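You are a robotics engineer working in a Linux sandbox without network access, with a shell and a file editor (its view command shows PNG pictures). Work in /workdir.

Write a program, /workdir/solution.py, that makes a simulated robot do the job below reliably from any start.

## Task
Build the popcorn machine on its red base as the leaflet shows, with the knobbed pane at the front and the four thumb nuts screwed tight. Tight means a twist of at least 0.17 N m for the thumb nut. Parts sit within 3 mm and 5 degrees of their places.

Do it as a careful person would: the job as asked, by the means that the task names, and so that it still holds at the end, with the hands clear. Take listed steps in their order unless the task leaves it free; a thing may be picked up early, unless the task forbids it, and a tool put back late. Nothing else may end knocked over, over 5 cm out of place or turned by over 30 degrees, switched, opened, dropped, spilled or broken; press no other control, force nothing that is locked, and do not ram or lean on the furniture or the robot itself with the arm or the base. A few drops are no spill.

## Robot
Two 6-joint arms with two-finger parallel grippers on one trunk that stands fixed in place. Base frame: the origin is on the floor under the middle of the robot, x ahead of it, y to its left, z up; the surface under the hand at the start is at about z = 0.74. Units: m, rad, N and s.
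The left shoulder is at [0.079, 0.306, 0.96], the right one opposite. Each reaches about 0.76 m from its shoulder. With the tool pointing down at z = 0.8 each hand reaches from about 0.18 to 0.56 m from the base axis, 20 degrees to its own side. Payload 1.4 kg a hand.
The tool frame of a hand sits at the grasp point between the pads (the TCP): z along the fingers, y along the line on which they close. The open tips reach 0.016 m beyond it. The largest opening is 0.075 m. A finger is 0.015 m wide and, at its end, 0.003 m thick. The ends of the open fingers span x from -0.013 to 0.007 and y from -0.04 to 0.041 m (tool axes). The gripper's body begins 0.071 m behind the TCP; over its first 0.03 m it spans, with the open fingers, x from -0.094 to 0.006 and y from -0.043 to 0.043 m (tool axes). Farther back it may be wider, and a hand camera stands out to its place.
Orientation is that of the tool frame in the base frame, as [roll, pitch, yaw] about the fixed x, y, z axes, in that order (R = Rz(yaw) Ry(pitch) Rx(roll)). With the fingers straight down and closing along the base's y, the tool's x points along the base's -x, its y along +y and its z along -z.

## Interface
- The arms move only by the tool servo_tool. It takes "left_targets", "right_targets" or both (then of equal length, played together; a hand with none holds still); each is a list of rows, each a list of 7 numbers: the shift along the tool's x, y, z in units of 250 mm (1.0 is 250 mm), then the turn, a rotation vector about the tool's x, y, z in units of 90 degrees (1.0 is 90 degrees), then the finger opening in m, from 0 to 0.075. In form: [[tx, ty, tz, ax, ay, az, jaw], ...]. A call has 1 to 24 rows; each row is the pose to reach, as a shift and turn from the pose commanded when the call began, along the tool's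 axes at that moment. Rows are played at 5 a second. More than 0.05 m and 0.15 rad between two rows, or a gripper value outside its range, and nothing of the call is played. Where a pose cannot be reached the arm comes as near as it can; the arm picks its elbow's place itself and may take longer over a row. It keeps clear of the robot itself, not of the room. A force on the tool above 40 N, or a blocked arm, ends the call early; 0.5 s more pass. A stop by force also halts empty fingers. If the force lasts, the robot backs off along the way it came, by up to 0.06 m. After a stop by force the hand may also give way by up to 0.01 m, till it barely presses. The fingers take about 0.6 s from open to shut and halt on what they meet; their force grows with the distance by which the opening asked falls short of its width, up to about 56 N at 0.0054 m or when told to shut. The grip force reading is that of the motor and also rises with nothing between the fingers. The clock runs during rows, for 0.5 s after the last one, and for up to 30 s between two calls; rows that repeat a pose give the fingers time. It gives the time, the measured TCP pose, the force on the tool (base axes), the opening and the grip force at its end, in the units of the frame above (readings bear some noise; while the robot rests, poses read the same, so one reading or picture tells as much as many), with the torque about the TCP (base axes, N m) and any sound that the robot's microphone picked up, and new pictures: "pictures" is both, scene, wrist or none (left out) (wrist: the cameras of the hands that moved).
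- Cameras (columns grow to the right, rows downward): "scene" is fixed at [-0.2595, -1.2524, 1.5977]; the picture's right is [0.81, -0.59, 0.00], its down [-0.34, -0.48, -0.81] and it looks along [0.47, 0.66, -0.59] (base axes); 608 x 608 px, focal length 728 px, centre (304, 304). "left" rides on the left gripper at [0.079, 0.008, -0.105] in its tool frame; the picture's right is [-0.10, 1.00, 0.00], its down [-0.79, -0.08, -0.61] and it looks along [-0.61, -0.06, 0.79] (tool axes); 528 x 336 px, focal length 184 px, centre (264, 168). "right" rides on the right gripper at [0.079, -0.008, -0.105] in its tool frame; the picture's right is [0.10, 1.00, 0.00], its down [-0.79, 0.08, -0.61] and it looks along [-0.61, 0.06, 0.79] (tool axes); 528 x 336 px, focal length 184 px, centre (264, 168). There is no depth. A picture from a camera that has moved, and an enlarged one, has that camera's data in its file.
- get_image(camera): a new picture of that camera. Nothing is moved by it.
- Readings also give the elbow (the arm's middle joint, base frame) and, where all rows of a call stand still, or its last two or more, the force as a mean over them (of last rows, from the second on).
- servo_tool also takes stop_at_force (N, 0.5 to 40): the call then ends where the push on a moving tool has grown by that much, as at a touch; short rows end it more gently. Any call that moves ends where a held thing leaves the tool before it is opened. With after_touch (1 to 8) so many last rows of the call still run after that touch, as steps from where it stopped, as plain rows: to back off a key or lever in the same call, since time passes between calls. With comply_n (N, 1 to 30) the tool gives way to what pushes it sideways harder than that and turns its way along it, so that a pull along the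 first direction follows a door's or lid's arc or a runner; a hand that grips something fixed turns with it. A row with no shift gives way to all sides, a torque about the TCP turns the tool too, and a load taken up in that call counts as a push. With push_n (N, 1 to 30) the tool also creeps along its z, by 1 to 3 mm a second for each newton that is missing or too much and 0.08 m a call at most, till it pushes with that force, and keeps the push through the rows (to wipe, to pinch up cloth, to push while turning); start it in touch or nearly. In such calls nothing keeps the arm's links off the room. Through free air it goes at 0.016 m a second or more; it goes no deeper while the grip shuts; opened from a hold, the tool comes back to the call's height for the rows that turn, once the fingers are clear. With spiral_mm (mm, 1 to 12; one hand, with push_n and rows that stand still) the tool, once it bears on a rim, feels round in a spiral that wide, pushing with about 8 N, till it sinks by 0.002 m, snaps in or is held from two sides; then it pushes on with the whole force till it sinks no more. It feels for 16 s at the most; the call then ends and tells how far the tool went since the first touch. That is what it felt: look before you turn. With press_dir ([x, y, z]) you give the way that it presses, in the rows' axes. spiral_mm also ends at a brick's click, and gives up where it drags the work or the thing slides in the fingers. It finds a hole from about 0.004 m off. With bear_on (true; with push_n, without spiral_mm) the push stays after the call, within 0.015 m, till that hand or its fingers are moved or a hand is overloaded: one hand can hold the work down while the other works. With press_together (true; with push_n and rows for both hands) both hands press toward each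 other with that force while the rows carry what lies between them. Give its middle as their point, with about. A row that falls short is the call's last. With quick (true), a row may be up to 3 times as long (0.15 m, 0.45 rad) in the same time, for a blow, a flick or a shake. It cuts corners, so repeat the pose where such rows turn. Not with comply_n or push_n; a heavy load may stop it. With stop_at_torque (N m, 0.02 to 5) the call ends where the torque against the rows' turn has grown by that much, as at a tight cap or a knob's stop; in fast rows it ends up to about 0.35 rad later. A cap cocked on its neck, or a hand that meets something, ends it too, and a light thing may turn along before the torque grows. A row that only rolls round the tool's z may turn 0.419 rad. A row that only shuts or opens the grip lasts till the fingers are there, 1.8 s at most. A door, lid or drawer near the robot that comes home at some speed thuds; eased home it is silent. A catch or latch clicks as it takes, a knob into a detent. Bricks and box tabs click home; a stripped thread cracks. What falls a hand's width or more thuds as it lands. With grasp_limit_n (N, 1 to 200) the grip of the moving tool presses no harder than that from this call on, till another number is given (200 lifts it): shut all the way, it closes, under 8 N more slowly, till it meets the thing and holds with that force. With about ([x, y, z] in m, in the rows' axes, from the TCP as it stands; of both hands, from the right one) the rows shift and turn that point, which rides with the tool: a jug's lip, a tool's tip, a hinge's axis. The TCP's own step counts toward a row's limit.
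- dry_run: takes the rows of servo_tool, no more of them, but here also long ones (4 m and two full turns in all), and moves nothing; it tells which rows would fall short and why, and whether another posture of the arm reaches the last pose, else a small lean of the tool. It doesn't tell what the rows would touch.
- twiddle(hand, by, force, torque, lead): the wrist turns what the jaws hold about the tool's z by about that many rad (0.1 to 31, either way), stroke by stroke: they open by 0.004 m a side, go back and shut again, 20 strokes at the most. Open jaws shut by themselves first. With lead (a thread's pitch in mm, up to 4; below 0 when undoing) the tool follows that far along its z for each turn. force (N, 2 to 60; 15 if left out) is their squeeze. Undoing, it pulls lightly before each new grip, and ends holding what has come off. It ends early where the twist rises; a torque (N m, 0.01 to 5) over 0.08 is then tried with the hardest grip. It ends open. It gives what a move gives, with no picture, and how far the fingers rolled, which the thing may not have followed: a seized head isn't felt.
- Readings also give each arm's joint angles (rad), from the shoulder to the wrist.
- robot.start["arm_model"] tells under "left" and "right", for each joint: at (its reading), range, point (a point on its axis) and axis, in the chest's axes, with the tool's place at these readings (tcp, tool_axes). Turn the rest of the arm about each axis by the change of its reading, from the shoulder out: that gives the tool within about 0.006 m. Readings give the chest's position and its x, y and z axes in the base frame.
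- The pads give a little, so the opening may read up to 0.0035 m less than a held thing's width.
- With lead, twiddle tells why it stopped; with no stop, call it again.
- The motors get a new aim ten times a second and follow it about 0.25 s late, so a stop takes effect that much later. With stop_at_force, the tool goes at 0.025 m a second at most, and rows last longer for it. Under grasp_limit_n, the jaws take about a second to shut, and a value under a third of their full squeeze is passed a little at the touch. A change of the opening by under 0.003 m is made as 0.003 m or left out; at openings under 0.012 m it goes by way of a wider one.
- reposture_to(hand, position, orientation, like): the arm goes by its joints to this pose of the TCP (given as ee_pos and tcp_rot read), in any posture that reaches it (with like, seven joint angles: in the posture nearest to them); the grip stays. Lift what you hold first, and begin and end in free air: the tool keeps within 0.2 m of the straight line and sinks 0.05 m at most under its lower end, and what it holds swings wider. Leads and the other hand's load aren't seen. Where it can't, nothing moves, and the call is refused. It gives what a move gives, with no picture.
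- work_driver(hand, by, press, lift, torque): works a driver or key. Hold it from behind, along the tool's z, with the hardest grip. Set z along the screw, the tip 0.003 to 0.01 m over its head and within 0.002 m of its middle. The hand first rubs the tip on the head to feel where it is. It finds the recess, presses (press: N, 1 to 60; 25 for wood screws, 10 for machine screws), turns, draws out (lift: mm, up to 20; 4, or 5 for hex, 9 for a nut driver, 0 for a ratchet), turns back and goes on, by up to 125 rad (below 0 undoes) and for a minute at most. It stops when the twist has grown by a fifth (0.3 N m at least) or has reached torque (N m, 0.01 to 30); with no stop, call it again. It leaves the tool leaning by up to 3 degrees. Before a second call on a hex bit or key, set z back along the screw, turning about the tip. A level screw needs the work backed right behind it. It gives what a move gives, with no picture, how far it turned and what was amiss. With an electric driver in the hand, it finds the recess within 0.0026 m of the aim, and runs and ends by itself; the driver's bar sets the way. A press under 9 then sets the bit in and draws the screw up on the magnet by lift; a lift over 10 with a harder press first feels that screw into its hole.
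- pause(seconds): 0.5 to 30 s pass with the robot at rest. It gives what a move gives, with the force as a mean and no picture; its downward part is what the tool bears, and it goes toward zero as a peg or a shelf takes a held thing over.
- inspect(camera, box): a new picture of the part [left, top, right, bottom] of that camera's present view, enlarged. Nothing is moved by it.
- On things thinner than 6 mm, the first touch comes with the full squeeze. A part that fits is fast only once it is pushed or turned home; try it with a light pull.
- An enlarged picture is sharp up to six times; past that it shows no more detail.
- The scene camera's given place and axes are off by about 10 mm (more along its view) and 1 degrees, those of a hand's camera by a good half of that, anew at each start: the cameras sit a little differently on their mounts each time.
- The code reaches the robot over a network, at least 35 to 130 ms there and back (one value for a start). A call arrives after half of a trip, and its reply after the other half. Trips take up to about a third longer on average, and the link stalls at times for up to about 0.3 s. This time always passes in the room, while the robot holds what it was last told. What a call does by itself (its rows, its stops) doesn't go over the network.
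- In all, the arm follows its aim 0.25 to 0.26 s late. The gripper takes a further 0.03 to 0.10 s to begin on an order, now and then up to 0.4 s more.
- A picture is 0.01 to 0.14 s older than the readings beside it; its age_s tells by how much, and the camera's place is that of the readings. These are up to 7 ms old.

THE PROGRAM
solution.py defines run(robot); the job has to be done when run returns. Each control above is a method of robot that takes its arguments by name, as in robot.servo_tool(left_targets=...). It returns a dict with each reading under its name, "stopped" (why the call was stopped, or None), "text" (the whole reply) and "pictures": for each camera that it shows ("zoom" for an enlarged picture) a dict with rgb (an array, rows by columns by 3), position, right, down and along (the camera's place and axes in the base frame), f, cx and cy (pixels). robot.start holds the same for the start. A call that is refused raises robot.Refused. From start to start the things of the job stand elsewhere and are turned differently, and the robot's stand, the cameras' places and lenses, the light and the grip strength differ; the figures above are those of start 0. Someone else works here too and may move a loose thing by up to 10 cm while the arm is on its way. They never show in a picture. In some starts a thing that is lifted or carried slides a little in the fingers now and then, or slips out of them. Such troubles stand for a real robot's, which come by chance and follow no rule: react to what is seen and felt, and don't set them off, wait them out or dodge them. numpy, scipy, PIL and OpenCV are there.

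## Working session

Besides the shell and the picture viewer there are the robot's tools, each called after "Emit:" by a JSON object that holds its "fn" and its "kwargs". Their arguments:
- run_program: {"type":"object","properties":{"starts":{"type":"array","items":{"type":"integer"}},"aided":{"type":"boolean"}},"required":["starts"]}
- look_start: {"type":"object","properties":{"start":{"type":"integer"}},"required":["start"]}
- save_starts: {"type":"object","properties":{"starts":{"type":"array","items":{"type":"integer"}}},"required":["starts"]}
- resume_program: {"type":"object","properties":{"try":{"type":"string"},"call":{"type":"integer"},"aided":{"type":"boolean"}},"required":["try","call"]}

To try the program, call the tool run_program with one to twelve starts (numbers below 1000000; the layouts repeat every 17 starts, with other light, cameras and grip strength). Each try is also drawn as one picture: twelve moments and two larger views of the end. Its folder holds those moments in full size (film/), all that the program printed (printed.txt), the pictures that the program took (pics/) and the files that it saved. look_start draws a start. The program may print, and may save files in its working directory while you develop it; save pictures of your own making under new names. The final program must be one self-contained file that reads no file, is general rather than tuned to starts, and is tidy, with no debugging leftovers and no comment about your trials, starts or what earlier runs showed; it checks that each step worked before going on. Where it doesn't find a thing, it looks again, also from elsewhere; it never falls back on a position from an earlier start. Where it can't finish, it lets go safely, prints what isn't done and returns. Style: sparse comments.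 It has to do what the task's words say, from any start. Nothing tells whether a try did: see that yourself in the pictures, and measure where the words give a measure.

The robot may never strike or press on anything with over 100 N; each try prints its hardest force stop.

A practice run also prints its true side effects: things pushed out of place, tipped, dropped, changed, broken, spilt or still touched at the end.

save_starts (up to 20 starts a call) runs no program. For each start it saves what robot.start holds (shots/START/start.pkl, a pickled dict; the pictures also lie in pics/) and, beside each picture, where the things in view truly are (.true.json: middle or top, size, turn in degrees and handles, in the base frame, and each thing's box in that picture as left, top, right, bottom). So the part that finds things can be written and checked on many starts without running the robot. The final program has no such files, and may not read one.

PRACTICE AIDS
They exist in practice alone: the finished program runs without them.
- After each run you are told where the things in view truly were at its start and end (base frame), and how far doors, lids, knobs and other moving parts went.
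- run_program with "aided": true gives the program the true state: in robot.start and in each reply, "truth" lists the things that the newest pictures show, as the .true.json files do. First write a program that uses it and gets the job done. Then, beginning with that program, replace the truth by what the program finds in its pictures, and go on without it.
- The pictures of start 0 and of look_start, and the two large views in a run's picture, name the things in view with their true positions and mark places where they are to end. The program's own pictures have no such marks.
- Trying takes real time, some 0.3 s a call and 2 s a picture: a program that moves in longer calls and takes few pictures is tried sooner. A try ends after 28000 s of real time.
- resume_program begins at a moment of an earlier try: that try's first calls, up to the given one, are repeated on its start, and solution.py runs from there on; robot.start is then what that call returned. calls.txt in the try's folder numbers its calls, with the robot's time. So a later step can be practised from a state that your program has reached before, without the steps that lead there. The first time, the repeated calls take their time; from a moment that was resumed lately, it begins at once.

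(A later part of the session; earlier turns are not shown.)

```bash
cd /workdir && cat src/10_geometry.py src/20_shapes.py src/30_vision.py
```

```text
"""Builds the popcorn machine with two arms, guided by the hand cameras."""
import functools
import itertools

import cv2
import numpy as np
from scipy.linalg import block_diag
from scipy.optimize import least_squares
from scipy.spatial.distance import cdist
from scipy.spatial.transform import Rotation

MM = 1e-3
PI = np.pi
X, Y, Z = np.eye(3)
CORNERS = np.array([(1, 1), (-1, 1), (-1, -1), (1, -1)])
norm = np.linalg.norm


class Trouble(Exception):
    """A step did not work; the caller may try again."""


class Lost(Trouble):
    """A thing is not where it was thought to be."""

    def __init__(self, thing):
        super().__init__('the %s is not where it was' % thing.name)
        self.thing = thing


# ---------------------------------------------------------------- poses

def turn(axis, angle):
    angle = np.asarray(angle, float)
    i, j = (axis + 1) % 3, (axis + 2) % 3
    R = np.zeros(angle.shape + (3, 3))
    R[..., axis, axis] = 1
    R[..., i, i] = R[..., j, j] = np.cos(angle)
    R[..., j, i] = np.sin(angle)
    R[..., i, j] = -np.sin(angle)
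    return R


def pose(p=(0, 0, 0), R=np.eye(3)):
    p = np.asarray(p, float)
    T = np.zeros(np.broadcast_shapes(p.shape[:-1], R.shape[:-2]) + (4, 4))
    T[..., :3, :3], T[..., :3, 3], T[..., 3, 3] = R, p, 1
    return T


def upright(p, yaw=0.0):
    return pose(p, turn(2, yaw))


def inv(T):
    R = np.swapaxes(T[..., :3, :3], -1, -2)
    return pose(-(R @ T[..., :3, 3:])[..., 0], R)


def apply(T, points):
    points = np.asarray(points, float)
    if points.ndim == 1:
        return T[..., :3, :3] @ points + T[..., :3, 3]
    return points @ np.swapaxes(T[..., :3, :3], -1, -2) + T[..., None, :3, 3]


def matrix(vector):
    return Rotation.from_rotvec(vector).as_matrix()


def nudge(T, d):
    """T shifted by d[:3] and turned about its own origin by d[3:], in outer axes."""
    d = np.asarray(d, float)
    return pose(T[..., :3, 3] + d[..., :3], matrix(d[..., 3:]) @ T[..., :3, :3])


def diff(A, B):
    R = A[..., :3, :3] @ np.swapaxes(B[..., :3, :3], -1, -2)
    return np.concatenate([A[..., :3, 3] - B[..., :3, 3], Rotation.from_matrix(R).as_rotvec()], -1)


def between(A, B, count):
    return nudge(A, np.linspace(0, 1, count + 1)[1:, None] * diff(B, A))


def about(point, vector):
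    R = matrix(vector)
    return pose(point - R @ point, R)


def lever(offset):
    """Takes a small shift and turn about one point to the same about a point this far from it."""
    return np.block([[np.eye(3), np.cross(offset, np.eye(3))], [np.zeros((3, 3)), np.eye(3)]])


def yaw_of(T):
    return np.arctan2(T[..., 1, 0] - T[..., 0, 1], T[..., 0, 0] + T[..., 1, 1])


def wrap(angle, period=2 * PI):
    return (angle + period / 2) % period - period / 2


def unit(v):
    return v / np.maximum(norm(v, axis=-1, keepdims=True), 1e-12)


def grid(*axes):
    return np.array(list(itertools.product(*axes)), float).T


def tool(p, heading=0.0, pitch=0.0, roll=0.0):
    """Tool pose: fingers down, then pitched towards the heading and rolled."""
    return pose(p, turn(2, heading) @ turn(1, PI - np.asarray(pitch)) @ turn(2, roll))


# ---------------------------------------------------------------- kinematics

AXES = (2, 1, 1, 1, 0, 2)
LINKS = np.array([(0, 0, 0), (20, 0, 0), (0, 0, 264), (-60, 0, 245), (0, 0, 74), (0, 0, 0)]) * MM
TIP = np.array([44, 0, 166.3]) * MM
LOW = np.array([-2.583, -1.536, 0.035, -1.536, -1.536, -2.059])
HIGH = np.array([2.583, 2.059, 3.054, 1.536, 1.536, 2.059])
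MASSES = ((1, 1.3, (0, 0, .13)), (2, 1.0, (-.05, 0, .13)), (3, .45, (0, 0, .05)), (5, 1.0, (0, 0, .08)))


def shoulder(side):
    return np.array([0.06, 0.3 * side, 0.96])


def frames(q, side):
    T, out = pose(shoulder(side)), []
    for j in range(6):
        T = T @ pose(LINKS[j], turn(AXES[j], q[..., j]))
        out.append(T)
    return out + [T @ pose(TIP)]


def forward(q, side):
    return frames(q, side)[-1]


def inverse(T, side):
    """Joint angles for tool poses, and how far they stay inside the arm's range."""
    wrist = apply(T, -TIP) - shoulder(side)
    q1 = np.arctan2(wrist[..., 1], wrist[..., 0])
    M = turn(2, -q1) @ T[..., :3, :3]
    q5 = -np.arcsin(np.clip(M[..., 1, 2], -1, 1))
    q6 = np.arctan2(M[..., 1, 0], M[..., 1, 1])
    pitch = np.arctan2(M[..., 0, 2], M[..., 2, 2]) % (2 * PI)
    r = np.hypot(wrist[..., 0], wrist[..., 1]) - LINKS[1, 0] - LINKS[4, 2] * np.sin(pitch)
    z = wrist[..., 2] - LINKS[4, 2] * np.cos(pitch)
    a, b, d = LINKS[2, 2], norm(LINKS[3]), np.hypot(r, z)
    bend = np.arccos(np.clip((d * d - a * a - b * b) / (2 * a * b), -1, 1))
    q2 = np.arctan2(r, z) - np.arctan2(b * np.sin(bend), a + b * np.cos(bend))
    q3 = bend + np.arctan2(-LINKS[3, 0], LINKS[3, 2])
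    q = np.stack([q1, q2, q3, pitch - q2 - q3, q5, q6], -1)
    return q, np.minimum(np.minimum(q - LOW, HIGH - q).min(-1), (a + b - d) * 8)


def jacobian(q, side):
    F = frames(q, side)
    axes = np.stack([F[j][..., :3, AXES[j]] for j in range(6)], -2)
    levers = np.stack([F[6][..., :3, 3] - F[j][..., :3, 3] for j in range(6)], -2)
    return np.concatenate([np.cross(axes, levers), axes], -1)


def weight_torque(q, side):
    F, torque = frames(q, side), np.zeros(q.shape)
    for link, mass, centre in MASSES:
        p = apply(F[link], centre)
        for j in range(link + 1):
            moment = np.cross(p - F[j][..., :3, 3], -9.81 * mass * Z)
            torque[..., j] += (moment * F[j][..., :3, AXES[j]]).sum(-1)
    return torque


# ---------------------------------------------------------------- shapes (sizes in mm)

class Shape:
    """Edges and coloured spots to look for, and convex solids that hide and obstruct."""

    def __init__(self, period=0.0):
        self.period = period
        self.lines = np.zeros((0, 2, 3))
        self.cones = np.zeros((0, 6))
        self.spots = np.zeros((0, 4))
        self.solids = np.zeros((0, 14, 4))
        self.opaque = np.zeros(0, bool)
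        self.hull = np.zeros((0, 3))

    def path(self, points, closed=False):
        points = np.asarray(points, float) * MM
        pairs = np.stack([points, np.roll(points, -1, 0)], 1)
        self.lines = np.concatenate([self.lines, pairs if closed else pairs[:-1]])
        return self

    def rect(self, a, b, z, at=(0, 0)):
        return self.path(np.c_[CORNERS * (a / 2, b / 2) + at, [z] * 4], True)

    def ring(self, d, z, at=(0, 0)):
        return self.path(turn(2, np.arange(48) * PI / 24) @ (d * 0.5007, 0, z) + (*at, 0), True)

    def solid(self, planes, points, opaque=True):
        planes = np.resize(np.asarray(planes, float), (14, 4)) * (1, 1, 1, MM)
        self.solids = np.concatenate([self.solids, [planes / norm(planes[:, :3], axis=1, keepdims=True)]])
        self.opaque = np.append(self.opaque, opaque)
        self.hull = np.concatenate([self.hull, np.asarray(points) * MM])
        return self

    def block(self, a, b, z0, z1, at=(0, 0), opaque=True):
        low, high = np.array([at[0] - a / 2, at[1] - b / 2, z0]), np.array([at[0] + a / 2, at[1] + b / 2, z1])
        points = grid(*(np.linspace(l, h, 2 + int((h - l) / 25)) for l, h in zip(low, high))).T
        return self.solid(np.r_[np.c_[np.eye(3), high], np.c_[-np.eye(3), -low]], points, opaque)

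    def box(self, a, b, z0, z1, at=(0, 0)):
        for x, y in CORNERS * (a / 2, b / 2) + at:
            self.path([(x, y, z0), (x, y, z1)])
        return self.block(a, b, z0, z1, at).rect(a, b, z0, at).rect(a, b, z1, at)

    def outline(self, d0, z0, d1, z1, at=(0, 0)):
        self.cones = np.r_[self.cones, [np.array([*at, d0 / 2, z0, d1 / 2, z1]) * MM]]
        return self

    def drum(self, d0, z0, d1, z1, at=(0, 0)):
        ways, slope = turn(2, np.arange(12) * PI / 6) @ X, (d0 - d1) * 0.48 / (z1 - z0)
        sides = np.c_[ways + slope * Z, ways[:, :2] @ at + d0 * 0.48 + slope * z0]
        points = np.r_[ways * d0 / 2 + (*at, z0), ways * d1 / 2 + (*at, z1)]
        return self.solid(np.r_[sides, [(0, 0, 1, z1), (0, 0, -1, -z0)]], points)

    def cone(self, d0, z0, d1, z1, at=(0, 0)):
        return self.outline(d0, z0, d1, z1, at).drum(d0, z0, d1, z1, at)

    def tube(self, d, wall, z0, z1):
        stave = Shape().block(wall * 0.5, (d - wall) * 0.2, z0, z1 - 0.3, (d / 2 - wall * 0.62, 0))
        for k in range(16):
            self.add(stave, upright((0, 0, 0), k * PI / 8))
        return self

    def paint(self, colour, points):
        points = np.reshape(points, (-1, 3)) * MM
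        self.spots = np.r_[self.spots, np.c_[points, [COLOURS.index(colour)] * len(points)]]
        return self

    def add(self, other, T=np.eye(4), edges=True):
        normals = other.solids[..., :3] @ T[:3, :3].T
        solids = np.concatenate([normals, other.solids[..., 3:] + normals @ T[:3, 3:]], -1)
        self.solids, self.opaque = np.r_[self.solids, solids], np.r_[self.opaque, other.opaque]
        self.hull = np.r_[self.hull, apply(T, other.hull)]
        if edges:
            cones = other.cones + np.array([0, 0, 0, 1, 0, 1]) * T[2, 3]
            cones[:, :2] = cones[:, :2] @ T[:2, :2].T + T[:2, 3]
            self.cones, self.lines = np.r_[self.cones, cones], np.r_[self.lines, apply(T, other.lines)]
            self.spots = np.r_[self.spots, np.c_[apply(T, other.spots[:, :3]), other.spots[:, 3]]]
        return self

    def segments(self, eye):
        x, y, r0, z0, r1, z1 = self.cones.T
        ratio = (r0 + (r1 - r0) * (eye[2] - z0) / (z1 - z0)) / np.hypot(eye[0] - x, eye[1] - y)
        out = [self.lines]
        for way in (-1, 1):
            a = np.arctan2(eye[1] - y, eye[0] - x) + way * np.arccos(np.clip(ratio, -1, 1))
            ends = [np.c_[x + r * np.cos(a), y + r * np.sin(a), z] for r, z in ((r0, z0), (r1, z1))]
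            out.append(np.stack([ends[0], np.where(abs(ratio)[:, None] < 1, ends[1], ends[0])], 1))
        return np.concatenate(out)

    def hides(self, points, eye, grow):
        solids = self.solids[self.opaque]
        room = solids[..., 3:] + grow - solids[..., :3] @ points.T
        rate = solids[..., :3] @ (eye - points).T
        reach = room / np.where(abs(rate) < 1e-9, 1e-9, rate)
        enter, leave = np.where(rate <= -1e-9, reach, 0).max(1), np.where(rate > -1e-9, reach, 1).min(1)
        return (np.maximum(enter, 0) < np.minimum(leave, 1)).any(0)

    def distance(self, points):
        return (self.solids[..., :3] @ points.T - self.solids[..., 3:]).max(1).min(0)


COLOURS = ('red', 'gold', 'black', 'cream', 'steel')
SOCKETS = CORNERS * (80, 65)
BASE_TOP = 0.05
CAMERA = 29


def circle(d, z, count=8, at=(0, 0)):
    return turn(2, np.arange(count) * 2 * PI / count) @ (d / 2, 0, z) + (*at, 0)


def base_shape(a=196, b=166, socket=20.4, ra=130.3, rb=100.3, top=54.5, boss=21.7, z1=12.3, z2=19.5, d3=12, pin=7.8, la=170.9, l0=40, l1=5.1):
    shape = Shape(PI).block(a, b, -50, -4).rect(a, b, 0).rect(ra, rb, 0)
    for (i, j), at in zip(CORNERS, SOCKETS):
        shape.rect(socket, socket, 0, at).path([(i * a / 2, j * b / 2, 0), (i * a / 2, j * b / 2, -44)])
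        if i == j:
            shape.block(a, 33, -4, 0, (0, j * 66.5)).block(33, b, -4, 0, (i * 81.5, 0))
    shape.cone(boss, -2, boss, z1).cone(boss, z1, d3, z2).cone(pin, z2, pin, top - 4).cone(pin, top - 3, 4, top)
    shape.path([(-la / 2, -83.3, -l0), (-la / 2, -83.3, -l1), (la / 2, -83.3, -l1), (la / 2, -83.3, -l0)])

    return shape.paint('red', grid((-50, -17, 17, 50), (-66, 66), [0]).T).paint('red', grid((-82, 82), (-30, 0, 30), [0]).T)


def pan_shape(a=128, b=98, h=20, ia=122, ib=92, hole=25, floor=2.5):
    shape = Shape(PI).rect(a, b, h).rect(ia, ib, h).rect(a, b, 0).ring(hole, floor).block(a, b, 0, floor)
    for i, j in CORNERS:
        shape.path([(i * a / 2, j * b / 2, 0), (i * a / 2, j * b / 2, h)])
        if i == j:
            shape.block(3, b, 0, h, (i * (a - 3) / 2, 0)).block(a, 3, 0, h, (0, j * (b - 3) / 2))
    return shape.paint('steel', grid((-40, 40), (-25, 0, 25), [floor]).T)


def heater_shape(d=50, h=22, hole=23, coil=52):
    shape = Shape().drum(d, 0, d, h).outline(coil, 4, coil, 18).ring(d, h).ring(hole, h).ring(d, 0)
    return shape.paint('black', circle(37, h))


def pot_shape(d=88, h=48, inner=82, hole=9, floor=3):
    shape = Shape().ring(d, h).ring(inner, h).ring(hole, floor).drum(d, 0, d, floor).outline(d, 5, d, h)
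    return shape.tube(d, 3, 0, h).paint('steel', circle(50, floor)).paint('steel', circle(d, 30))


def stirrer_shape(d=18, h=34, bore=9, r=36, t=3, z0=1, z1=8):
    shape = Shape(2 * PI / 3).cone(d, 0, d, h).ring(d, h).ring(bore, h).paint('gold', circle(13.5, h, 6))
    blade = Shape().box(r - 9, t, z0, z1, ((r + 9) / 2, 0)).paint('gold', grid((15, 23, 31), [0], [z1]).T)
    for k in range(3):
        shape.add(blade, upright((0, 0, 0), k * 2 * PI / 3))
    return shape.paint('gold', circle(d, 18, 6))


def lid_shape(d=92, z=7, knob=21.5, h=31, z0=14, kt=18):
    shape = Shape().ring(d, z).drum(d, z - 2, d, z).drum(d, z, knob, z0).cone(knob, z0, knob, h - 2).ring(knob, z0).ring(kt, h)
    return shape.paint('black', circle(9, h, 6)).paint('black', circle(knob, 22, 6)).paint('steel', circle(70, z + 3))


def roof_shape(a=202, b=172, t=8, hole=8, cup=42, cy=36, ha=118, hb=16, hy=-10, h=28, sa=111, sb=5):
    shape = Shape(2 * PI).block(a, b, 0, t).ring(cup, t, (0, cy))
    for z, i in itertools.product((0, t), (-1, 1)):
        shape.path([(i * a / 2, 9 - b / 2, z), (i * a / 2, b / 2 - 9, z)])
        shape.path([(9 - a / 2, i * b / 2, z), (a / 2 - 9, i * b / 2, z)])
    for at in SOCKETS:
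        shape.ring(hole, t, at)
    shape.box(ha, hb, t, h, (0, hy)).rect(sa, sb, h, (0, hy)).paint('gold', grid((-45, -15, 15, 45), (hy - 5, hy + 5), [h]).T)
    return shape.paint('red', grid((-85, -45, 45, 85), (-75, -45, 45, 75), [t]).T)


def post_shape(a=20, h=157, groove=4.3, deep=5, top=174, stud=6):
    face = Shape()
    edge = [(a / 2, groove / 2), (a / 2, a / 2), (groove / 2, a / 2)]
    for x, y in edge:
        face.path([(x, y, 0), (x, y, h)])
    face.path([(*p, h) for p in [(a / 2 - deep, groove / 2)] + edge + [(groove / 2, a / 2 - deep)]])
    face.path([(*p, 0) for p in edge]).paint('gold', grid([a / 2], (-6, 6), (60, 100, 140)).T)
    shape = Shape(PI / 2).block(a, a, 0, h).cone(stud, h, stud, top - 2).ring(stud - 2, top)
    for k in range(4):
        shape.add(face, upright((0, 0, 0), k * PI / 2))
    return shape.paint('gold', circle(18, h, 4) @ turn(2, PI / 4))


def pane_shape(a, knob=False, t=3, h=129):
    shape = Shape(2 * PI if knob else PI).block(a, t, 0, h, opaque=False)
    for z0, z1 in ((0, 12), (16.5, 18.5)):
        shape.box(a, t, z0, z1).box(a, t, h - z1, h - z0)
    for x, y in CORNERS * (a / 2, t / 2):
        shape.path([(x, y, 18.5), (x, y, h - 18.5)])
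    if knob:
        shape.block(16, 12, 55, 75, (0, -7.5))
    shape.hull = grid(np.linspace(-a / 2, a / 2, 6), (-t / 2, t / 2), np.linspace(0, h, 6)).T * MM
    return shape.paint('red', grid(np.linspace(1 - a / 2, a / 2 - 1, 6), [0], [6, h - 6, h]).T)


def sign_shape(a=110, t=4, h=62):
    return Shape(2 * PI).box(a, t, 0, h).paint('gold', grid((-45, -15, 15, 45), [0], [h - 4]).T)


def nut_shape(d=24.6, z0=4, z1=14.3, collar=17, h=17.8):
    shape = Shape().cone(d, z0, d, z1).ring(d, z0).ring(d, z1).cone(collar, 0, collar, z0).ring(collar, 0)
    return shape.drum(d, z1, 10, h - 0.5).paint('gold', circle(14, h - 1, 6)).paint('gold', circle(d, 9))


def cup_shape(d=40.5, h=42, inner=36, flange=53.2, f0=18.3, f1=21):
    shape = Shape().cone(d - 1, f1, d, h).ring(d, h).ring(inner, h).cone(flange, f0, flange, f1).ring(flange, f0).ring(flange, f1)
    return shape.drum(d - 3, 0, d - 1, f0).paint('cream', circle(38, h)).paint('cream', circle(d, 32))


def pane_rack(a=165, b=232, h=27, y=97):
    return Shape(2 * PI).box(a, b, 0, h, (0, y))


def post_rack(a=44, b=230, h=26, y=0):
    return Shape(PI).box(a, b, 0, h, (0, y))


def finger_edges(jaw, t0=1.1, t1=1.9, t2=3.46, t3=4.98, t4=5.74, t5=12, t6=19, x0=-6.7, x1=-18.65, x2=-29.3, x3=-45.3, g2=0.7, g3=1.75, xt=5.5):
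    shape = Shape()
    for way in (-1, 1):
        outer = [(xt, 0, 16), (xt, t0, 16), (7, t1, 13.5), (7, t2, 3), (7, t3, -5), (7, t4, -12), (7, t5, -28), (7, t6, -45)]
        inner = [(x0, 0, 16), (x1, 0, 3), (x2, g2, -8), (x3, g3, -25)]
        for points in [outer] + [inner] * (jaw > 0.015):
            shape.path(((np.array(points) + Y * jaw / 2 / MM) * (1, way, 1)) @ turn(1, 0.0235) + (1.0, 0, -0.3))
    return shape


def hand_solids(jaw):
    shape = Shape().block(100, 88, -86, -57, (-44, 0)).drum(60, -195, 60, -86, (-44, 0))
    for way in (-1, 1):
        inner = jaw / 2 / MM
        for slope, width in ((0.15, 4.2), (0.4, 1.0)):
            planes = [(1, 0, 0, 7), (0, 0, 1, 16), (0, 0, -1, 62), (-1, 0, 1, 22), (-1, 0, 0, 94),
                      (0, -way, 0, -inner), (0, way, slope, inner + width)]
            shape.solid(planes, [(0, way * inner, 0)])
    return shape


def hand_balls(jaw, side):
    """Spheres (x, y, z, radius) that fill the hand, in the tool frame."""
    balls = []
    for z, r in ((14.5, 1.5), (9, 2), (2, 2.5), (-7, 3.5), (-17, 5), (-29, 7.5), (-43, 10.5), (-55, 12)):
        back = max(z - 22 - max(0, -z - 25), -94) + r
        for x in np.linspace(7 - r, back, int((7 - r - back) / max(2 * r, 7)) + 2):
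            balls += [(x, way * (jaw / 2 / MM + r), z, r) for way in (-1, 1)]
    balls += [(x, y, -73, 20) for x in (-81, -56, -31, -7) for y in (-30, 0, 30)]
    balls += [(-44, 0, z, 36) for z in (-100, -130, -165)] + [(-84, 0, -92, 18)]
    rail = 50 + (75 - max(jaw / MM - 18, 0)) / 2
    balls += [(-52, y, -60, 9) for y in np.outer((-1, 1), np.linspace(45, rail, 4)).ravel()]
    balls += [(x, 8 * side, -106, 14) for x in (0, 20, 40, 60)] + [(87, 8 * side, -110, CAMERA)]
    return np.array(balls) * MM


# ---------------------------------------------------------------- pictures

def spread_of(shift, angle):
    """The covariance of a pose, from how far it may be shifted (mm) and turned (mrad) along each axis."""
    return np.diag(np.r_[np.ones(3) * shift, np.ones(3) * angle] * MM) ** 2


def unhidden(points, eye, screens):
    seen = np.ones(len(points), bool)
    for shape, T, grow in screens:
        back = inv(T)
        seen[seen] = ~shape.hides(apply(back, points[seen]), apply(back, eye), grow)
    return seen


def hand_screen(picture, grow=0.003):
    return [(hand_solids(picture.jaw), picture.tool, grow)]


class Picture:
    """A hand camera's picture, with what is known of the hand that took it."""

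    def __init__(self, data, arm):
        self.rgb, self.f, self.arm = data['rgb'], data['f'], arm
        self.centre = np.array([data['cx'], data['cy']]) - 0.5
        self.size = np.array(self.rgb.shape[1::-1])
        self.q, self.jaw = arm.q.copy(), arm.gap
        self.smooth = cv2.GaussianBlur(self.rgb.astype(np.float32), (0, 0), 0.7)
        self.place()

    def place(self):
        self.tool = self.arm.pose(self.q)
        self.T = self.tool @ self.arm.mount

    def project(self, points):
        local = apply(inv(self.T), points)
        return self.centre + self.f * local[..., :2] / np.maximum(local[..., 2:], MM)

    def shows(self, points, screens=()):
        pixels = self.project(points)
        seen = (pixels > 3).all(1) & (pixels < self.size - 4).all(1)
        seen[seen] = unhidden(points[seen], self.T[:3, 3], screens)
        return seen

    def sample(self, pixels):
        pixels = pixels.astype(np.float32)
        return cv2.remap(self.smooth, pixels[..., 0], pixels[..., 1], cv2.INTER_LINEAR, borderMode=cv2.BORDER_REPLICATE)


def edge_points(shape, T, picture, screens, spacing=5):
    """Visible points on the shape's edges: places, pixels and the edges' normals in the picture."""
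    ends = apply(T, shape.segments(apply(inv(T), picture.T[:3, 3])))
    pixels = picture.project(ends)
    along = pixels[:, 1] - pixels[:, 0]
    ahead = (apply(inv(picture.T), ends)[..., 2] > 0.01).all(1)
    counts = np.minimum(norm(along, axis=1), 3000) * ahead / spacing
    total = np.r_[0, np.cumsum(counts)]
    marks = np.arange(0.5, total[-1])
    index = np.searchsorted(total, marks) - 1
    share = ((marks - total[index]) / counts[index])[:, None]
    points = ends[index, 0] + share * (ends[index, 1] - ends[index, 0])
    seen = picture.shows(points, [(shape, T, -0.12 * MM), *screens])
    along = unit(along[index[seen]])
    return points[seen], picture.project(points[seen]), np.c_[-along[:, 1], along[:, 0]]


def edge_candidates(picture, pixels, normals, reach):
    """Offsets and strengths of the picture's edges across each model edge."""
    steps = np.arange(-reach - 1, reach + 2)
    across = pixels[:, None] + steps[:, None] * normals[:, None]
    along = np.c_[normals[:, 1], -normals[:, 0]][:, None]
    left, middle, right = (picture.sample(across + k * along) for k in (-1.5, 0, 1.5))
    profile = (left + middle + right) / 3
    slope = norm(profile[:, 2:] - profile[:, :-2], axis=2) / 2
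    askew = (norm(right - left, axis=2)[:, 2:-2] / 3 / (slope[:, 1:-1] + 1)) ** 2
    before, here, after = slope[:, :-2], slope[:, 1:-1], slope[:, 2:]
    peaks = np.where((here > before) & (here >= after), here, 0)
    offsets = steps[2:-2] + 0.5 * (before - after) / np.minimum(before + after - 2 * here, -1e-6)
    best = np.argsort(-peaks, 1)[:, :6]
    peaks, offsets, askew = (np.take_along_axis(a, best, 1) for a in (peaks, offsets, askew))
    return offsets.clip(-reach, reach), peaks ** 2 / (peaks ** 2 + 20) * (1 + peaks / 100) / (1 + 4 * askew)


def edge_jacobian(picture, T, points, normals):
    local = apply(inv(picture.T), points)
    depth = local[:, 2:]
    rate = np.c_[normals, -(normals * local[:, :2]).sum(1, keepdims=True) / depth] * picture.f / depth @ picture.T[:3, :3].T
    return np.c_[rate, np.cross(points - T[:3, 3], rate)]


def soft_match(misses, strengths, sigma):
    weights = strengths * np.exp(-0.5 * (misses / sigma) ** 2)
    total = weights.sum(1)
    return (weights * misses).sum(1) / (total + 1e-9), total / (total + 0.25) / (4 * max(sigma, 0.7) ** 2)


def refine(views, T, prior, spread, reaches=(12, 5, 3)):
    """Fit a pose to the edges in views of (shape, picture, screens); gives pose, score and the edges' normal equations."""
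    stiffness = np.linalg.inv(spread)
    for reach in reaches:
        found = []
        for shape, picture, screens in views:
            points, pixels, normals = edge_points(shape, T, picture, screens)
            if len(points):
                found.append((edge_jacobian(picture, T, points, normals), *edge_candidates(picture, pixels, normals, reach + 2)))
        if not found:
            return T, 0.0, np.zeros((6, 6)), np.zeros(6)
        J, offsets, strengths = map(np.concatenate, zip(*found))
        step, home = np.zeros(6), diff(prior, T)
        for sigma in np.geomspace(reach / 2, max(reach / 6, 0.6), 8):
            miss, weight = soft_match(offsets - (J @ step)[:, None], strengths, sigma)
            weight *= min(1, 80 / len(weight))
            information = J.T @ (J * weight[:, None])
            step += np.linalg.solve(information + stiffness, J.T @ (weight * miss) + stiffness @ (home - step))
        T = nudge(T, step)
    hits = (strengths.clip(0, 1) * np.exp(-0.5 * ((offsets - (J @ step)[:, None]) / 0.8) ** 2)).max(1)
    # Each degree of freedom counts alike in the score, however few edges pin it down.
    share = np.linalg.det(np.linalg.solve(J.T @ J + 2 * stiffness, J.T @ (J * hits[:, None]) + 2 * stiffness * hits.mean()))
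    return T, abs(share) ** (1 / 6) * len(hits) / (len(hits) + 5), information, stiffness @ diff(T, prior)


def edge_field(image, blur):
    """Edge directions as doubled angles, nearly free of contrast."""
    gx, gy = cv2.Sobel(image, -1, 1, 0) / 8, cv2.Sobel(image, -1, 0, 1) / 8
    xx, xy, yy = (gx * gx).sum(2), (gx * gy).sum(2), (gy * gy).sum(2)
    return cv2.GaussianBlur(np.dstack([xx - yy, 2 * xy]) / (xx + yy + 60)[..., None], (0, 0), blur)


def doubled(normals):
    return np.c_[normals[:, 0] ** 2 - normals[:, 1] ** 2, 2 * normals[:, 0] * normals[:, 1]].astype(np.float32)


def peaks_of(response, count, window):
    response = response.astype(np.float32)
    rows, columns = np.nonzero(response == cv2.dilate(response, np.ones((window, window))))
    best = np.argsort(-response[rows, columns])[:count]
    return np.c_[columns[best], rows[best]]


def shifted(view, T, spread, reach, count=3):
    """Poses near T at which the shape's edges, slid across the picture, fit best."""
    shape, picture, screens = view
    points, pixels, normals = edge_points(shape, T, picture, screens)
    if len(points) < 8:
        return []
    field = np.pad(edge_field(picture.smooth, 2), ((reach, reach), (reach, reach), (0, 0)))
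    side = 2 * reach + 1
    response = sum(field[v:v + side, u:u + side] @ n for (u, v), n in zip(pixels.round().astype(int), doubled(normals)))
    J = edge_jacobian(picture, T, points, normals)
    solve = np.linalg.solve(J.T @ J / len(J) + 4 * np.linalg.inv(spread), J.T @ normals / len(J))
    return [nudge(T, solve @ (peak - reach)) for peak in peaks_of(response, count, 7)]


def merit(result, prior, spread):
    step = diff(result[0], prior)
    return result[1] - 0.004 * step @ np.linalg.solve(spread, step)


def fit(views, prior, spread, reach=40):
    starts = shifted(views[0], prior, spread, reach) + [prior]
    return max((refine(views, T, prior, spread) for T in starts), key=lambda result: merit(result, prior, spread))


def colour_scores(picture, pixels):
    """How much the pixels look like each of COLOURS, judged against the table's grey."""
    r, g, b = np.moveaxis(np.log(picture.sample(pixels) / picture.arm.grey + 0.03), -1, 0)

    def over(value, width=0.07):
        return 0.5 + 0.5 * np.tanh(value / width / 2)

    plain = over(0.3 - abs(r - g)) * over(0.38 - abs(g - b))
    return np.stack([over(r - g - 0.6), over(g - b - 0.5) * over(0.65 - r + g), over(-0.3 - np.maximum(r, g)),
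                     over(g - 0.1) * over(0.3 - r + g) * over(0.6 - g + b), plain], -1)


def colour_match(view, T):
    shape, picture, screens = view
    points = apply(T, shape.spots[:, :3])
    seen = picture.shows(points, [(shape, T, -2.2 * MM), *screens])
    if not seen.any():
        return 0.5
    scores = colour_scores(picture, picture.project(points[seen])[None])[0]
    kinds = shape.spots[seen, 3].astype(int)
    return np.mean([scores[kinds == kind, kind].mean() for kind in set(kinds)])
```

```bash
cd /workdir && cat src/40_arm.py src/50_world.py src/60_survey.py src/62_search.py
```

```text
# ---------------------------------------------------------------- one arm

OPEN = 0.075
STIFFNESS = np.array([80, 80, 80, 10, 10, 10])
DEADBAND = np.array([5.5, 10.5, 8, 6, 5, 8]) * 1e-3
GIVE = np.array([0, 0.8, 1.1, 4, 3.5, 0]) * 1e-3
BEND = np.array([0.08, 0.07, 0.09, 0.04, 0.035, 0.03])
SAG = np.array([10, 45, 35, 80, 80, 50]) * 1e-3
LASH = np.array([1.9, 0, 0, 0, 0, 1.1]) * 1e-3


class Arm:
    """Moves one arm by its joints and keeps the difference between read and true angles."""

    def __init__(self, robot, name):
        self.robot, self.name, self.side = robot, name, 1 if name == 'left' else -1
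        self.aim, self.bias = None, np.zeros(3)
        self.read(robot.start)
        self.given_mount = inv(self.read_pose) @ self.camera_of(robot.start['pictures'][name])
        self.mount, self.offset, self.give = self.given_mount, np.zeros(6), GIVE
        self.aim, self.in_step = self.q, False
        self.sag = np.zeros(6)
        self.jaw, self.held, self.grey = OPEN, None, np.full(3, 95.0)

    @staticmethod
    def camera_of(data):
        return pose(data['position'], Rotation.from_matrix(np.c_[data['right'], data['down'], data['along']]).as_matrix())

    def read(self, reply):
        angles = Rotation.from_euler('xyz', reply[self.name + '_tcp_rot'])
        self.read_pose = pose(reply[self.name + '_ee_pos'], angles.as_matrix())
        self.take(pose(self.bias) @ self.read_pose)
        self.gap = reply[self.name + '_finger_gap']

    def take(self, T):
        self.q = inverse(T, self.side)[0]
        if self.aim is not None:
            lag = self.aim - self.q
            self.q -= LASH * np.tanh(lag / 0.002) + BEND * (lag - lag.clip(-DEADBAND, DEADBAND))

    def error(self, q):
        return self.offset + self.give * weight_torque(q, self.side)

    def pose(self, q=None):
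        q = self.q if q is None else q
        return forward(q + self.error(q), self.side)

    def joints(self, T):
        """The readings at which the tool truly has these poses, and the room left to the limits."""
        q, room = inverse(T, self.side)
        q = q - self.error(q)
        return q, np.minimum(room, np.minimum(q - LOW, HIGH - q).min(-1))

    def photo(self, box=None):
        if box is None:
            data = self.robot.get_image(camera=self.name)['pictures'][self.name]
        else:
            data = self.robot.inspect(camera=self.name, box=[float(v) for v in box])['pictures']['zoom']
        T = self.camera_of(data) @ inv(self.given_mount)
        self.bias = (T - self.read_pose)[:3, 3].clip(-0.002, 0.002)
        self.take(T)
        return Picture(data, self)

    def pixels(self, points, q=None):
        """Where points lie in the camera's whole view, and how far ahead of it."""
        lens = self.robot.start['pictures'][self.name]
        local = apply(inv(self.pose(q) @ self.mount), points)
        return lens['f'] * local[..., :2] / np.maximum(local[..., 2:], MM) + (lens['cx'], lens['cy']), local[..., 2]

    def view_size(self):
        return np.array(self.robot.start['pictures'][self.name]['rgb'].shape[1::-1])

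    def close_up(self, points, most=5.0):
        size = self.view_size()
        pixels = self.pixels(points)[0].clip(0, size)
        low, high = pixels.min(0), pixels.max(0)
        span = size * np.clip(((high - low + 16) / size).max(), 1 / most, 1)
        corner = ((low + high - span) / 2).clip(0, size - span)
        return self.photo([*corner, *(corner + span)])

    def resync(self, q=None):
        """Give the arm an absolute aim, since its rows are all relative to the last one."""
        q = (self.q if q is None else q).clip(LOW + 0.02, HIGH - 0.02)
        T, s = forward(q, self.side), -self.side
        like = [s * q[0], q[1], 0, q[2], q[3], s * q[4] + PI / 2, s * q[5]]
        try:
            reply = self.robot.reposture_to(hand=self.name, position=T[:3, 3].tolist(), like=[float(a) for a in like],
                                            orientation=Rotation.from_matrix(T[:3, :3]).as_euler('xyz').tolist())
        except self.robot.Refused:
            return
        self.aim, self.in_step = q, not reply['stopped']
        self.read(reply)

    def send(self, aims, jaw=None, **options):
        """Play joint aims, a row each; long steps are split. False if the arm did not get through."""
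        self.jaw = self.jaw if jaw is None else float(np.clip(jaw, 0, OPEN))
        rows = [self.aim]
        for aim in np.clip(aims, LOW + 0.005, HIGH - 0.005):
            step = diff(forward(aim, self.side), forward(rows[-1], self.side))
            count = 1 + int(max(norm(step[:3]) / 0.045, norm(step[3:]) / 0.14))
            rows += list(np.linspace(rows[-1], aim, count + 1)[1:])
        for first in range(1, len(rows), 24):
            batch = np.array(rows[first:first + 24])
            steps = diff(inv(forward(self.aim, self.side)) @ forward(batch, self.side), np.eye(4))
            table = np.c_[steps[:, :3] / 0.25, steps[:, 3:] / (PI / 2), [self.jaw] * len(batch)]
            reply = self.robot.servo_tool(**{self.name + '_targets': table.tolist()}, **options)
            self.aim = batch[-1]
            self.read(reply)
            through = not reply['stopped'] and not any(key.startswith(self.name + ' hand') for key in reply)
            if not through:
                self.aim, self.in_step = self.q, False
            if self.held and self.gap < self.held.kind.least:
                thing, self.held, self.sag = self.held, None, 0 * self.sag
                thing.put(thing.pose())
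                thing.dropped = True
                raise Lost(thing)
            if not through:
                return False
        return True

    def glide(self, path, speed=1.0):
        """Follow joint waypoints, easing into and out of each leg."""
        rows, start = [], self.aim
        for goal in np.asarray(path) + self.sag:
            T = forward(np.linspace(start, goal, 9), self.side)
            steps = diff(T[1:], T[:-1])
            length = max(norm(steps[:, :3], axis=1).max() / 0.043, norm(steps[:, 3:], axis=1).max() / 0.13) * 8 / speed
            pace = np.r_[0.4, np.ones(int(length)), 0.4]
            rows += list(start + (np.cumsum(pace) / pace.sum())[:, None] * (goal - start))
            start = goal
        return self.send(rows + rows[-1:])

    def levers(self, q, at):
        """Joint torques for a unit force along each axis, at a point that rides with the tool."""
        J = jacobian(q, self.side)
        return J[..., :3] + np.cross(J[..., 3:], (forward(q, self.side)[..., :3, :3] @ at)[..., None, :])

    def steer(self, poses, force=0 * Z, at=0 * Z, **options):
        """Follow tool poses, a row each, leading each joint through its friction and bearing on with the force."""
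        path, way, mark, aims = self.joints(np.reshape(poses, (-1, 4, 4)))[0], np.zeros(6), self.q, []
        for q, push in zip(path, np.broadcast_to(force, (len(path), 3))):
            moved = abs(q - mark) > 0.001
            way, mark = np.where(moved, np.sign(q - mark), way), np.where(moved, q, mark)
            aims.append(q + self.sag + way * DEADBAND + self.levers(q, at) @ push / STIFFNESS)
        return self.send(aims, **options)

    def line(self, goal, step=0.012, **options):
        far = diff(goal, self.pose())
        return self.steer(between(self.pose(), goal, 2 + int(max(norm(far[:3]), norm(far[3:]) * 0.2) / step)), **options)

    def reach(self, goal, tolerance=0.002, step=0.012):
        """Go straight to a pose in free air, learning how much the arm sags."""
        sag = self.sag
        for attempt in range(3):
            if not self.line(goal, step):
                break
            miss = self.joints(goal)[0] - self.q
            if norm(diff(goal, self.pose())[:3]) > 0.008 and attempt:
                break
            self.sag = (self.sag + miss ** 3 / (miss ** 2 + 0.005 ** 2)).clip(-SAG, SAG)
            if norm(diff(goal, self.pose()) * (1, 1, 1, 0.2, 0.2, 0.2)) < tolerance:
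                return
        if norm(diff(goal, self.pose()) * (1, 1, 1, 0.2, 0.2, 0.2)) > tolerance + 0.004:
            self.sag = sag
            raise Trouble('the %s arm is held back' % self.name)

    def force(self, at=0 * Z):
        """The force that the tool exerts, from how far the soft joints are held back."""
        weight = 1 / (DEADBAND * STIFFNESS)
        return np.linalg.lstsq(self.levers(self.q, at) * weight[:, None], (self.aim - self.q - self.sag) / DEADBAND, rcond=None)[0]

    def grip(self, jaw, rows=4, **options):
        return self.send([self.aim] * rows, jaw, **options)


# ---------------------------------------------------------------- things and free paths

class Thing:
    """A part, whose pose is kept relative to what carries it: the table, a hand or the base."""

    def __init__(self, name, shape, T, carrier=None):
        self.name, self.shape, self.carrier, self.local = name, shape, carrier, T
        self.kind, self.grip, self.goal, self.home = None, None, None, T
        self.fitted = self.dropped = False

    def pose(self):
        return self.local if self.carrier is None else self.carrier.pose() @ self.local

    def put(self, T, carrier=None):
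        self.carrier, self.local = carrier, T if carrier is None else inv(carrier.pose()) @ T

    def points(self, margin=0.0):
        return (apply(self.pose(), self.shape.hull)[:, None] + np.r_[np.eye(3), -np.eye(3)] * margin).reshape(-1, 3)

    def distance(self, points, T=None, within=0.1):
        local = apply(inv(self.pose() if T is None else T), points.reshape(-1, 3))
        hull = self.shape.hull
        out = norm(np.maximum(np.maximum(hull.min(0) - local, local - hull.max(0)), 0), axis=1)
        near = out < within
        out[near] = np.maximum(self.shape.distance(local[near]), np.where(out[near] > 0, out[near], -1))
        return out.reshape(points.shape[:-1])


BODY = [Thing('crossbar', Shape().block(310, 860, 760, 852), np.eye(4)), Thing('mast', Shape().drum(70, 852, 70, 1600, (-40, 0)), np.eye(4))]
BODY += [Thing('shoulder', Shape().drum(110, 852, 110, 1010, (60, 300 * side)), np.eye(4)) for side in (-1, 1)]
ARM_BALLS = [(1, (0, 0, z), 0.05) for z in (0, .07, .14, .2, .264)]
ARM_BALLS += [(2, (-.06, 0, z), 0.04) for z in (0, .06, .12, .18, .245)] + [(3, (0, 0, .074), 0.048)]


def arm_balls(q, side, jaw):
    """Centres and radii of spheres that fill the arm; the hand's come first."""
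    F, hand = frames(q, side), hand_balls(jaw, side)
    links = np.stack([apply(F[link], at) for link, at, _ in ARM_BALLS], -2)
    return np.concatenate([apply(F[6], hand[:, :3]), links], -2), np.r_[hand[:, 3], [r for _, _, r in ARM_BALLS]]


class World:
    def __init__(self, robot):
        self.left, self.right = Arm(robot, 'left'), Arm(robot, 'right')
        self.table, self.things, self.mates = 0.74, [], []
        self.random = np.random.default_rng(0)

    def other(self, arm):
        return self.left if arm is self.right else self.right

    def clearance(self, arm, q, jaw, skip=(), load=None, partner=True, extra=()):
        """Least distance from the arm, and from a load (thing, pose in the tool), to everything else."""
        q = np.atleast_2d(q)
        true = q + arm.error(q)
        centres, radii = arm_balls(true, arm.side, jaw)
        own = np.arange(len(radii)) >= len(radii) - len(ARM_BALLS)
        if load:
            points = apply(forward(true, arm.side) @ load[1], load[0].shape.hull)
            centres = np.concatenate([centres, points], 1)
            radii, own = np.r_[radii, np.zeros(points.shape[1])], np.r_[own, np.zeros(points.shape[1], bool)]
            skip = (*skip, load[0])
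        least = (centres[..., 2] - radii).min(1) - self.table
        for part in BODY:
            least = np.minimum(least, (part.distance(centres[:, ~own]) - (radii + 0.012 * (radii != CAMERA * MM))[~own]).min(1))
        for thing in (*self.things, *extra):
            if thing not in skip:
                least = np.minimum(least, (thing.distance(centres) - radii).min(1))
        if partner:
            other = self.other(arm)
            theirs, sizes = arm_balls(other.q + other.error(other.q), other.side, other.gap)
            near = norm(centres[:, ::4, None] - theirs[::4], axis=-1).min((1, 2)) < 0.25
            if near.any():
                apart = norm(centres[near, :, None] - theirs, axis=-1) - radii[:, None] - sizes
                least[near] = np.minimum(least[near], apart.min((1, 2)) - 0.005)
        return least

    def route(self, arm, goal, margin=0.025):
        """Joint waypoints to the goal through free air, by growing a tree from either end."""
        load, jaw, draw = arm.held and (arm.held, arm.held.local), max(arm.gap, arm.jaw), self.random
        ends = np.array([arm.q, goal])
        at_ends = self.clearance(arm, ends, jaw, load=load)

        def span(a, b):
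            return norm((a - b) * (0.45, 0.4, 0.35, 0.22, 0.18, 0.13), axis=-1)

        def advance(a, b):
            """The share of the way from a to b that is free."""
            shares = np.linspace(0, 1, 3 + int(span(a, b) / 0.012))
            for stride in (4, 1):
                q = a + shares[::stride, None] * (b - a)
                need = np.minimum(margin, (at_ends - 0.002 + 6 * margin * span(q[:, None], ends)).min(1))
                blocked = np.flatnonzero(self.clearance(arm, q, jaw, load=load) < need)
                shares = shares[:max(blocked[0] * stride - 1, 1)] if len(blocked) else shares
            return shares[-1]

        def grow(tree, target):
            path = min(tree, key=lambda path: span(path[-1], target))
            share = advance(path[-1], target)
            if share == 1 or share * span(path[-1], target) > 0.02:
                tree.append(path + [path[-1] + share * (target - path[-1])])
            return share == 1

        trees = [[arm.q]], [[goal]]
        if advance(*ends) == 1:
            return [goal]
        for k in range(160):
            mine, scatter = trees[k % 2], min(0.1 + k / 120, 0.6)
            if k % 4 < 2:
                lift, back = ((0, 0.05), (0.06, 0), (0.04, 0.04), (0.12, 0), (0, 0.1), (0.12, 0.05))[k // 4 % 6]
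                T = arm.pose(mine[draw.integers(len(mine))][-1])
                target = arm.joints(pose(lift * Z) @ T @ pose(-back * Z))[0]
            else:
                target = arm.q + draw.random() * (goal - arm.q) + scatter * draw.normal((0, -1, 0, -1, 0, 0))
            grow(mine, target.clip(np.maximum(LOW + 0.06, (-9, -9, 0.5, -9, -9, -9)), HIGH - 0.06))
            if grow(trees[1 - k % 2], mine[-1][-1]):
                rest, path = trees[0][-1] + trees[1][-1][-2::-1], []
                while len(rest) > 1:
                    rest = next((rest[j:] for j in range(len(rest) - 1, 1, -1) if advance(rest[0], rest[j]) == 1), rest[1:])
                    path.append(rest[0])
                return path
        if margin > 0.008:
            return self.route(arm, goal, margin / 2)
        raise Trouble('no free way for the %s arm' % arm.name)

    def travel(self, arm, goal):
        if not arm.in_step and self.clearance(arm, arm.q, arm.gap, load=arm.held and (arm.held, arm.held.local))[0] > 0.02:
            arm.resync()
        if not arm.glide(self.route(arm, goal), 0.7 if arm.held else 1.0):
            raise Trouble('the %s arm was stopped on its way' % arm.name)

    def screens(self, arm, *things):
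        """What may hide these things from the arm's camera, apart from its own hand."""
        out = [(other.shape, other.pose(), 0.001) for other in self.things if other not in things and len(other.shape.lines)]
        return out + [(hand_solids(self.other(arm).gap), self.other(arm).pose(), 0.003)]

    def views(self, shape, pictures, *things):
        return [(shape, picture, hand_screen(picture, 0.0015) + self.screens(picture.arm, *things)) for picture in pictures]


# ---------------------------------------------------------------- calibration

def whitener(covariance):
    return np.linalg.inv(np.linalg.cholesky(covariance))


def find_mount(pictures):
    """The camera's place on the hand, from pictures of the shut and the open fingers."""
    for picture in pictures:
        picture.T = picture.arm.given_mount
    views = [(finger_edges(picture.jaw), picture, ()) for picture in pictures]
    T, score = fit(views, np.eye(4), spread_of(7, 12), 70)[:2]
    return inv(T) @ pictures[0].T, score


def solve_arms(arms, mounts, sightings, base, table):
    """Joint errors and camera mounts that make all sightings of the base agree; gives its pose and the misfits."""
    terms = []
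    for picture, T, information in sightings:
        J = jacobian(picture.q, picture.arm.side)
        J[:, :3] += np.cross(J[:, 3:], T[:3, 3] - picture.tool[:3, 3])
        covariance = 1.5 * np.linalg.inv(information + np.eye(6) * 1e4) + J.T @ J * 0.001 ** 2 + np.eye(6) * 0.0001 ** 2
        terms.append((inv(picture.T) @ T, whitener(covariance)))
    seen, weights = map(np.array, zip(*terms))
    q = np.array([picture.q for picture, _, _ in sightings])
    owner = np.array([arms.index(picture.arm) for picture, _, _ in sightings])
    level = upright((*base[:2, 3], table + BASE_TOP), yaw_of(base))

    def misfits(x):
        out = np.zeros((len(q), 6))
        for k, (arm, (offset, mount, give)) in enumerate(zip(arms, x[6:].reshape(-1, 3, 6))):
            arm.offset, arm.mount, arm.give = offset, nudge(arm.given_mount, mount), GIVE + give
            mine = owner == k
            if mine.any():
                out[mine] = diff(arm.pose(q[mine]) @ arm.mount @ seen[mine], nudge(level, x[:6]))
        return (weights @ out[..., None])[..., 0]

    def residuals(x):
        out = misfits(x)
        out = [(out / np.sqrt(1 + (out ** 2).sum(1, keepdims=True) / 40)).ravel(), x / spread]
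        for arm in arms:
            if arm in mounts:
                out.append(diff(inv(arm.mount @ inv(mounts[arm])), np.eye(4)) / ([0.0006, 0.0003, 0.0008] + [0.005, 0.004, 0.006]))
        return np.concatenate(out)

    spread = np.r_[0.1, 0.1, 0.002, 3e-4, 3e-4, 0.5, ([0.03] * 6 + [0.006] * 3 + [0.01] * 3 + list(GIVE * 0.5 + 1e-5)) * len(arms)]
    x = least_squares(residuals, np.zeros(len(spread)), x_scale=spread, max_nfev=30).x
    return nudge(level, x[:6]), norm(misfits(x), axis=1)


# ---------------------------------------------------------------- finding things on the table

CELL = 0.0025
AREA = np.array([(0.16, -0.84), (0.86, 0.54)])
LYING = spread_of((10, 10, 1.5), (6, 6, 150))
ROUGH = spread_of((20, 20, 15), (40, 40, 150))


def table_grey(pictures, table):
    points = grid(np.arange(0.3, 0.7, 0.01), np.arange(-0.6, 0.4, 0.01), [table]).T
    colours = np.concatenate([p.sample(p.project(points)[None])[0][p.shows(points, hand_screen(p))] for p in pictures])
    return np.median(colours[np.ptp(colours, axis=1) < 0.35 * colours.max(1)], 0)


class Survey:
    """Pictures of the table, seen as maps of edges and colours at any height."""

    def __init__(self, world, pictures):
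        self.world, self.pictures, self.maps = world, pictures, {}
        for picture in pictures:
            picture.place()
        self.cells = np.stack(np.meshgrid(*(np.arange(*span, CELL) for span in AREA.T), indexing='ij'), -1)

    def map(self, level):
        if level not in self.maps:
            points = np.dstack([self.cells, np.full(self.cells.shape[:2], self.world.table + level)])
            total, weights = 0, 1e-6
            for picture in self.pictures:
                coarse = points[::4, ::4]
                seen = picture.shows(coarse.reshape(-1, 3), hand_screen(picture)).reshape(coarse.shape[:2])
                seen = cv2.resize(cv2.erode(np.uint8(seen), np.ones((2, 2))), points.shape[1::-1], interpolation=cv2.INTER_NEAREST)
                pixels = picture.project(points)
                weight = np.float32(seen / norm(points - picture.T[:3, 3], axis=-1) ** 4)[..., None]
                total = total + weight * np.dstack([edge_field(picture.sample(pixels), 1), colour_scores(picture, pixels)])
                weights = weights + weight
            self.maps[level] = np.float32(total / weights)
        return self.maps[level]

    def propose(self, shape, level, count):
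        """Upright poses at which the shape's edges and colours at that level fit the map best."""
        lines = shape.lines[(abs(shape.lines[..., 2] - level) < 0.0035).all(1)]
        lengths = norm(lines[:, 1] - lines[:, 0], axis=1)
        index = np.repeat(np.arange(len(lines)), 1 + (lengths / CELL).astype(int))
        share = (np.arange(len(index)) - np.searchsorted(index, index) + 0.5) / np.bincount(index)[index]
        points = lines[index, 0] + share[:, None] * (lines[index, 1] - lines[index, 0])
        spots = shape.spots[abs(shape.spots[:, 2] - level) < 0.022]
        radius = norm(np.r_[points, spots[:, :3]][:, :2], axis=1).max()
        half, layers = int(radius / CELL) + 2, self.map(level)
        best, best_yaw = np.full(layers.shape[:2], -1.0), np.zeros(layers.shape[:2])
        for yaw in np.arange(0, shape.period + 1e-6, min(0.2, 0.009 / radius)):
            R, kernel = turn(2, yaw), np.zeros((2 * half + 1, 2 * half + 1, layers.shape[2]), np.float32)
            along = unit(lines[index, 1] - lines[index, 0]) @ R.T
            i, j = (np.round((points @ R.T)[:, :2] / CELL).astype(int) + half).T
            np.add.at(kernel[..., :2], (i, j), doubled(along * (1, -1, 0)) * 2 / len(points))
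            i, j = (np.round((spots[:, :3] @ R.T)[:, :2] / CELL).astype(int) + half).T
            np.add.at(kernel, (i, j, 2 + spots[:, 3].astype(int)), 1 / len(spots))
            response = sum(cv2.filter2D(layers[..., k], -1, kernel[..., k], borderType=cv2.BORDER_CONSTANT)
                           for k in range(layers.shape[2]) if kernel[..., k].any())
            best_yaw[response > best] = yaw
            best = np.maximum(best, response)
        return [upright((*self.cells[i, j], self.world.table), best_yaw[i, j]) for j, i in peaks_of(best, count, 9)]

    def judge(self, shape, T, thing=None, spread=LYING, count=3):
        """The pose fitted in the pictures that show the place best, and how well it looks there."""
        points, ranked = apply(T, shape.hull[::max(1, len(shape.hull) // 40)]), []
        for picture in self.pictures:
            if picture.shows(points).mean() > 0.4:
                screens = hand_screen(picture) + self.world.screens(picture.arm, thing)
                ranked.append((picture.shows(points, screens).mean() ** 2 / norm(picture.T[:3, 3] - T[:3, 3]), picture, screens))
        results = []
        for worth, picture, screens in sorted(ranked, key=lambda item: -item[0])[:count]:
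            view = (shape, picture, screens)
            fitted, score = fit([view], T, spread, 50 if spread is ROUGH else 12)[:2]
            results.append((score * colour_match(view, fitted), worth, fitted))
        if not results:
            return 0.0, T
        score = np.average([r[0] for r in results], weights=[r[1] + 1e-6 for r in results])
        return score, max(results, key=lambda r: r[0] * r[1])[2]

    def find(self, kind, spread=LYING, thing=None, count=5):
        """Places where a thing of this kind may stand, the likeliest first, as (score, pose)."""
        found, shape, lift = [], kind.shape, pose(kind.floor * Z)
        for T in self.propose(Shape(shape.period).add(shape, lift), kind.level, 30):
            middle = apply(T, [(0, 0, 0.008)])
            if len(found) < count and all(other.distance(middle)[0] > 0.004 for other in self.world.things if other is not thing):
                turns = (0, PI) if shape.period == 2 * PI else (0,)
                found.append(max((self.judge(shape, T @ lift @ upright((0, 0, 0), a), thing, spread) for a in turns), key=lambda r: r[0]))
        return sorted(found, key=lambda r: -r[0]) or [(0.0, None)]
```

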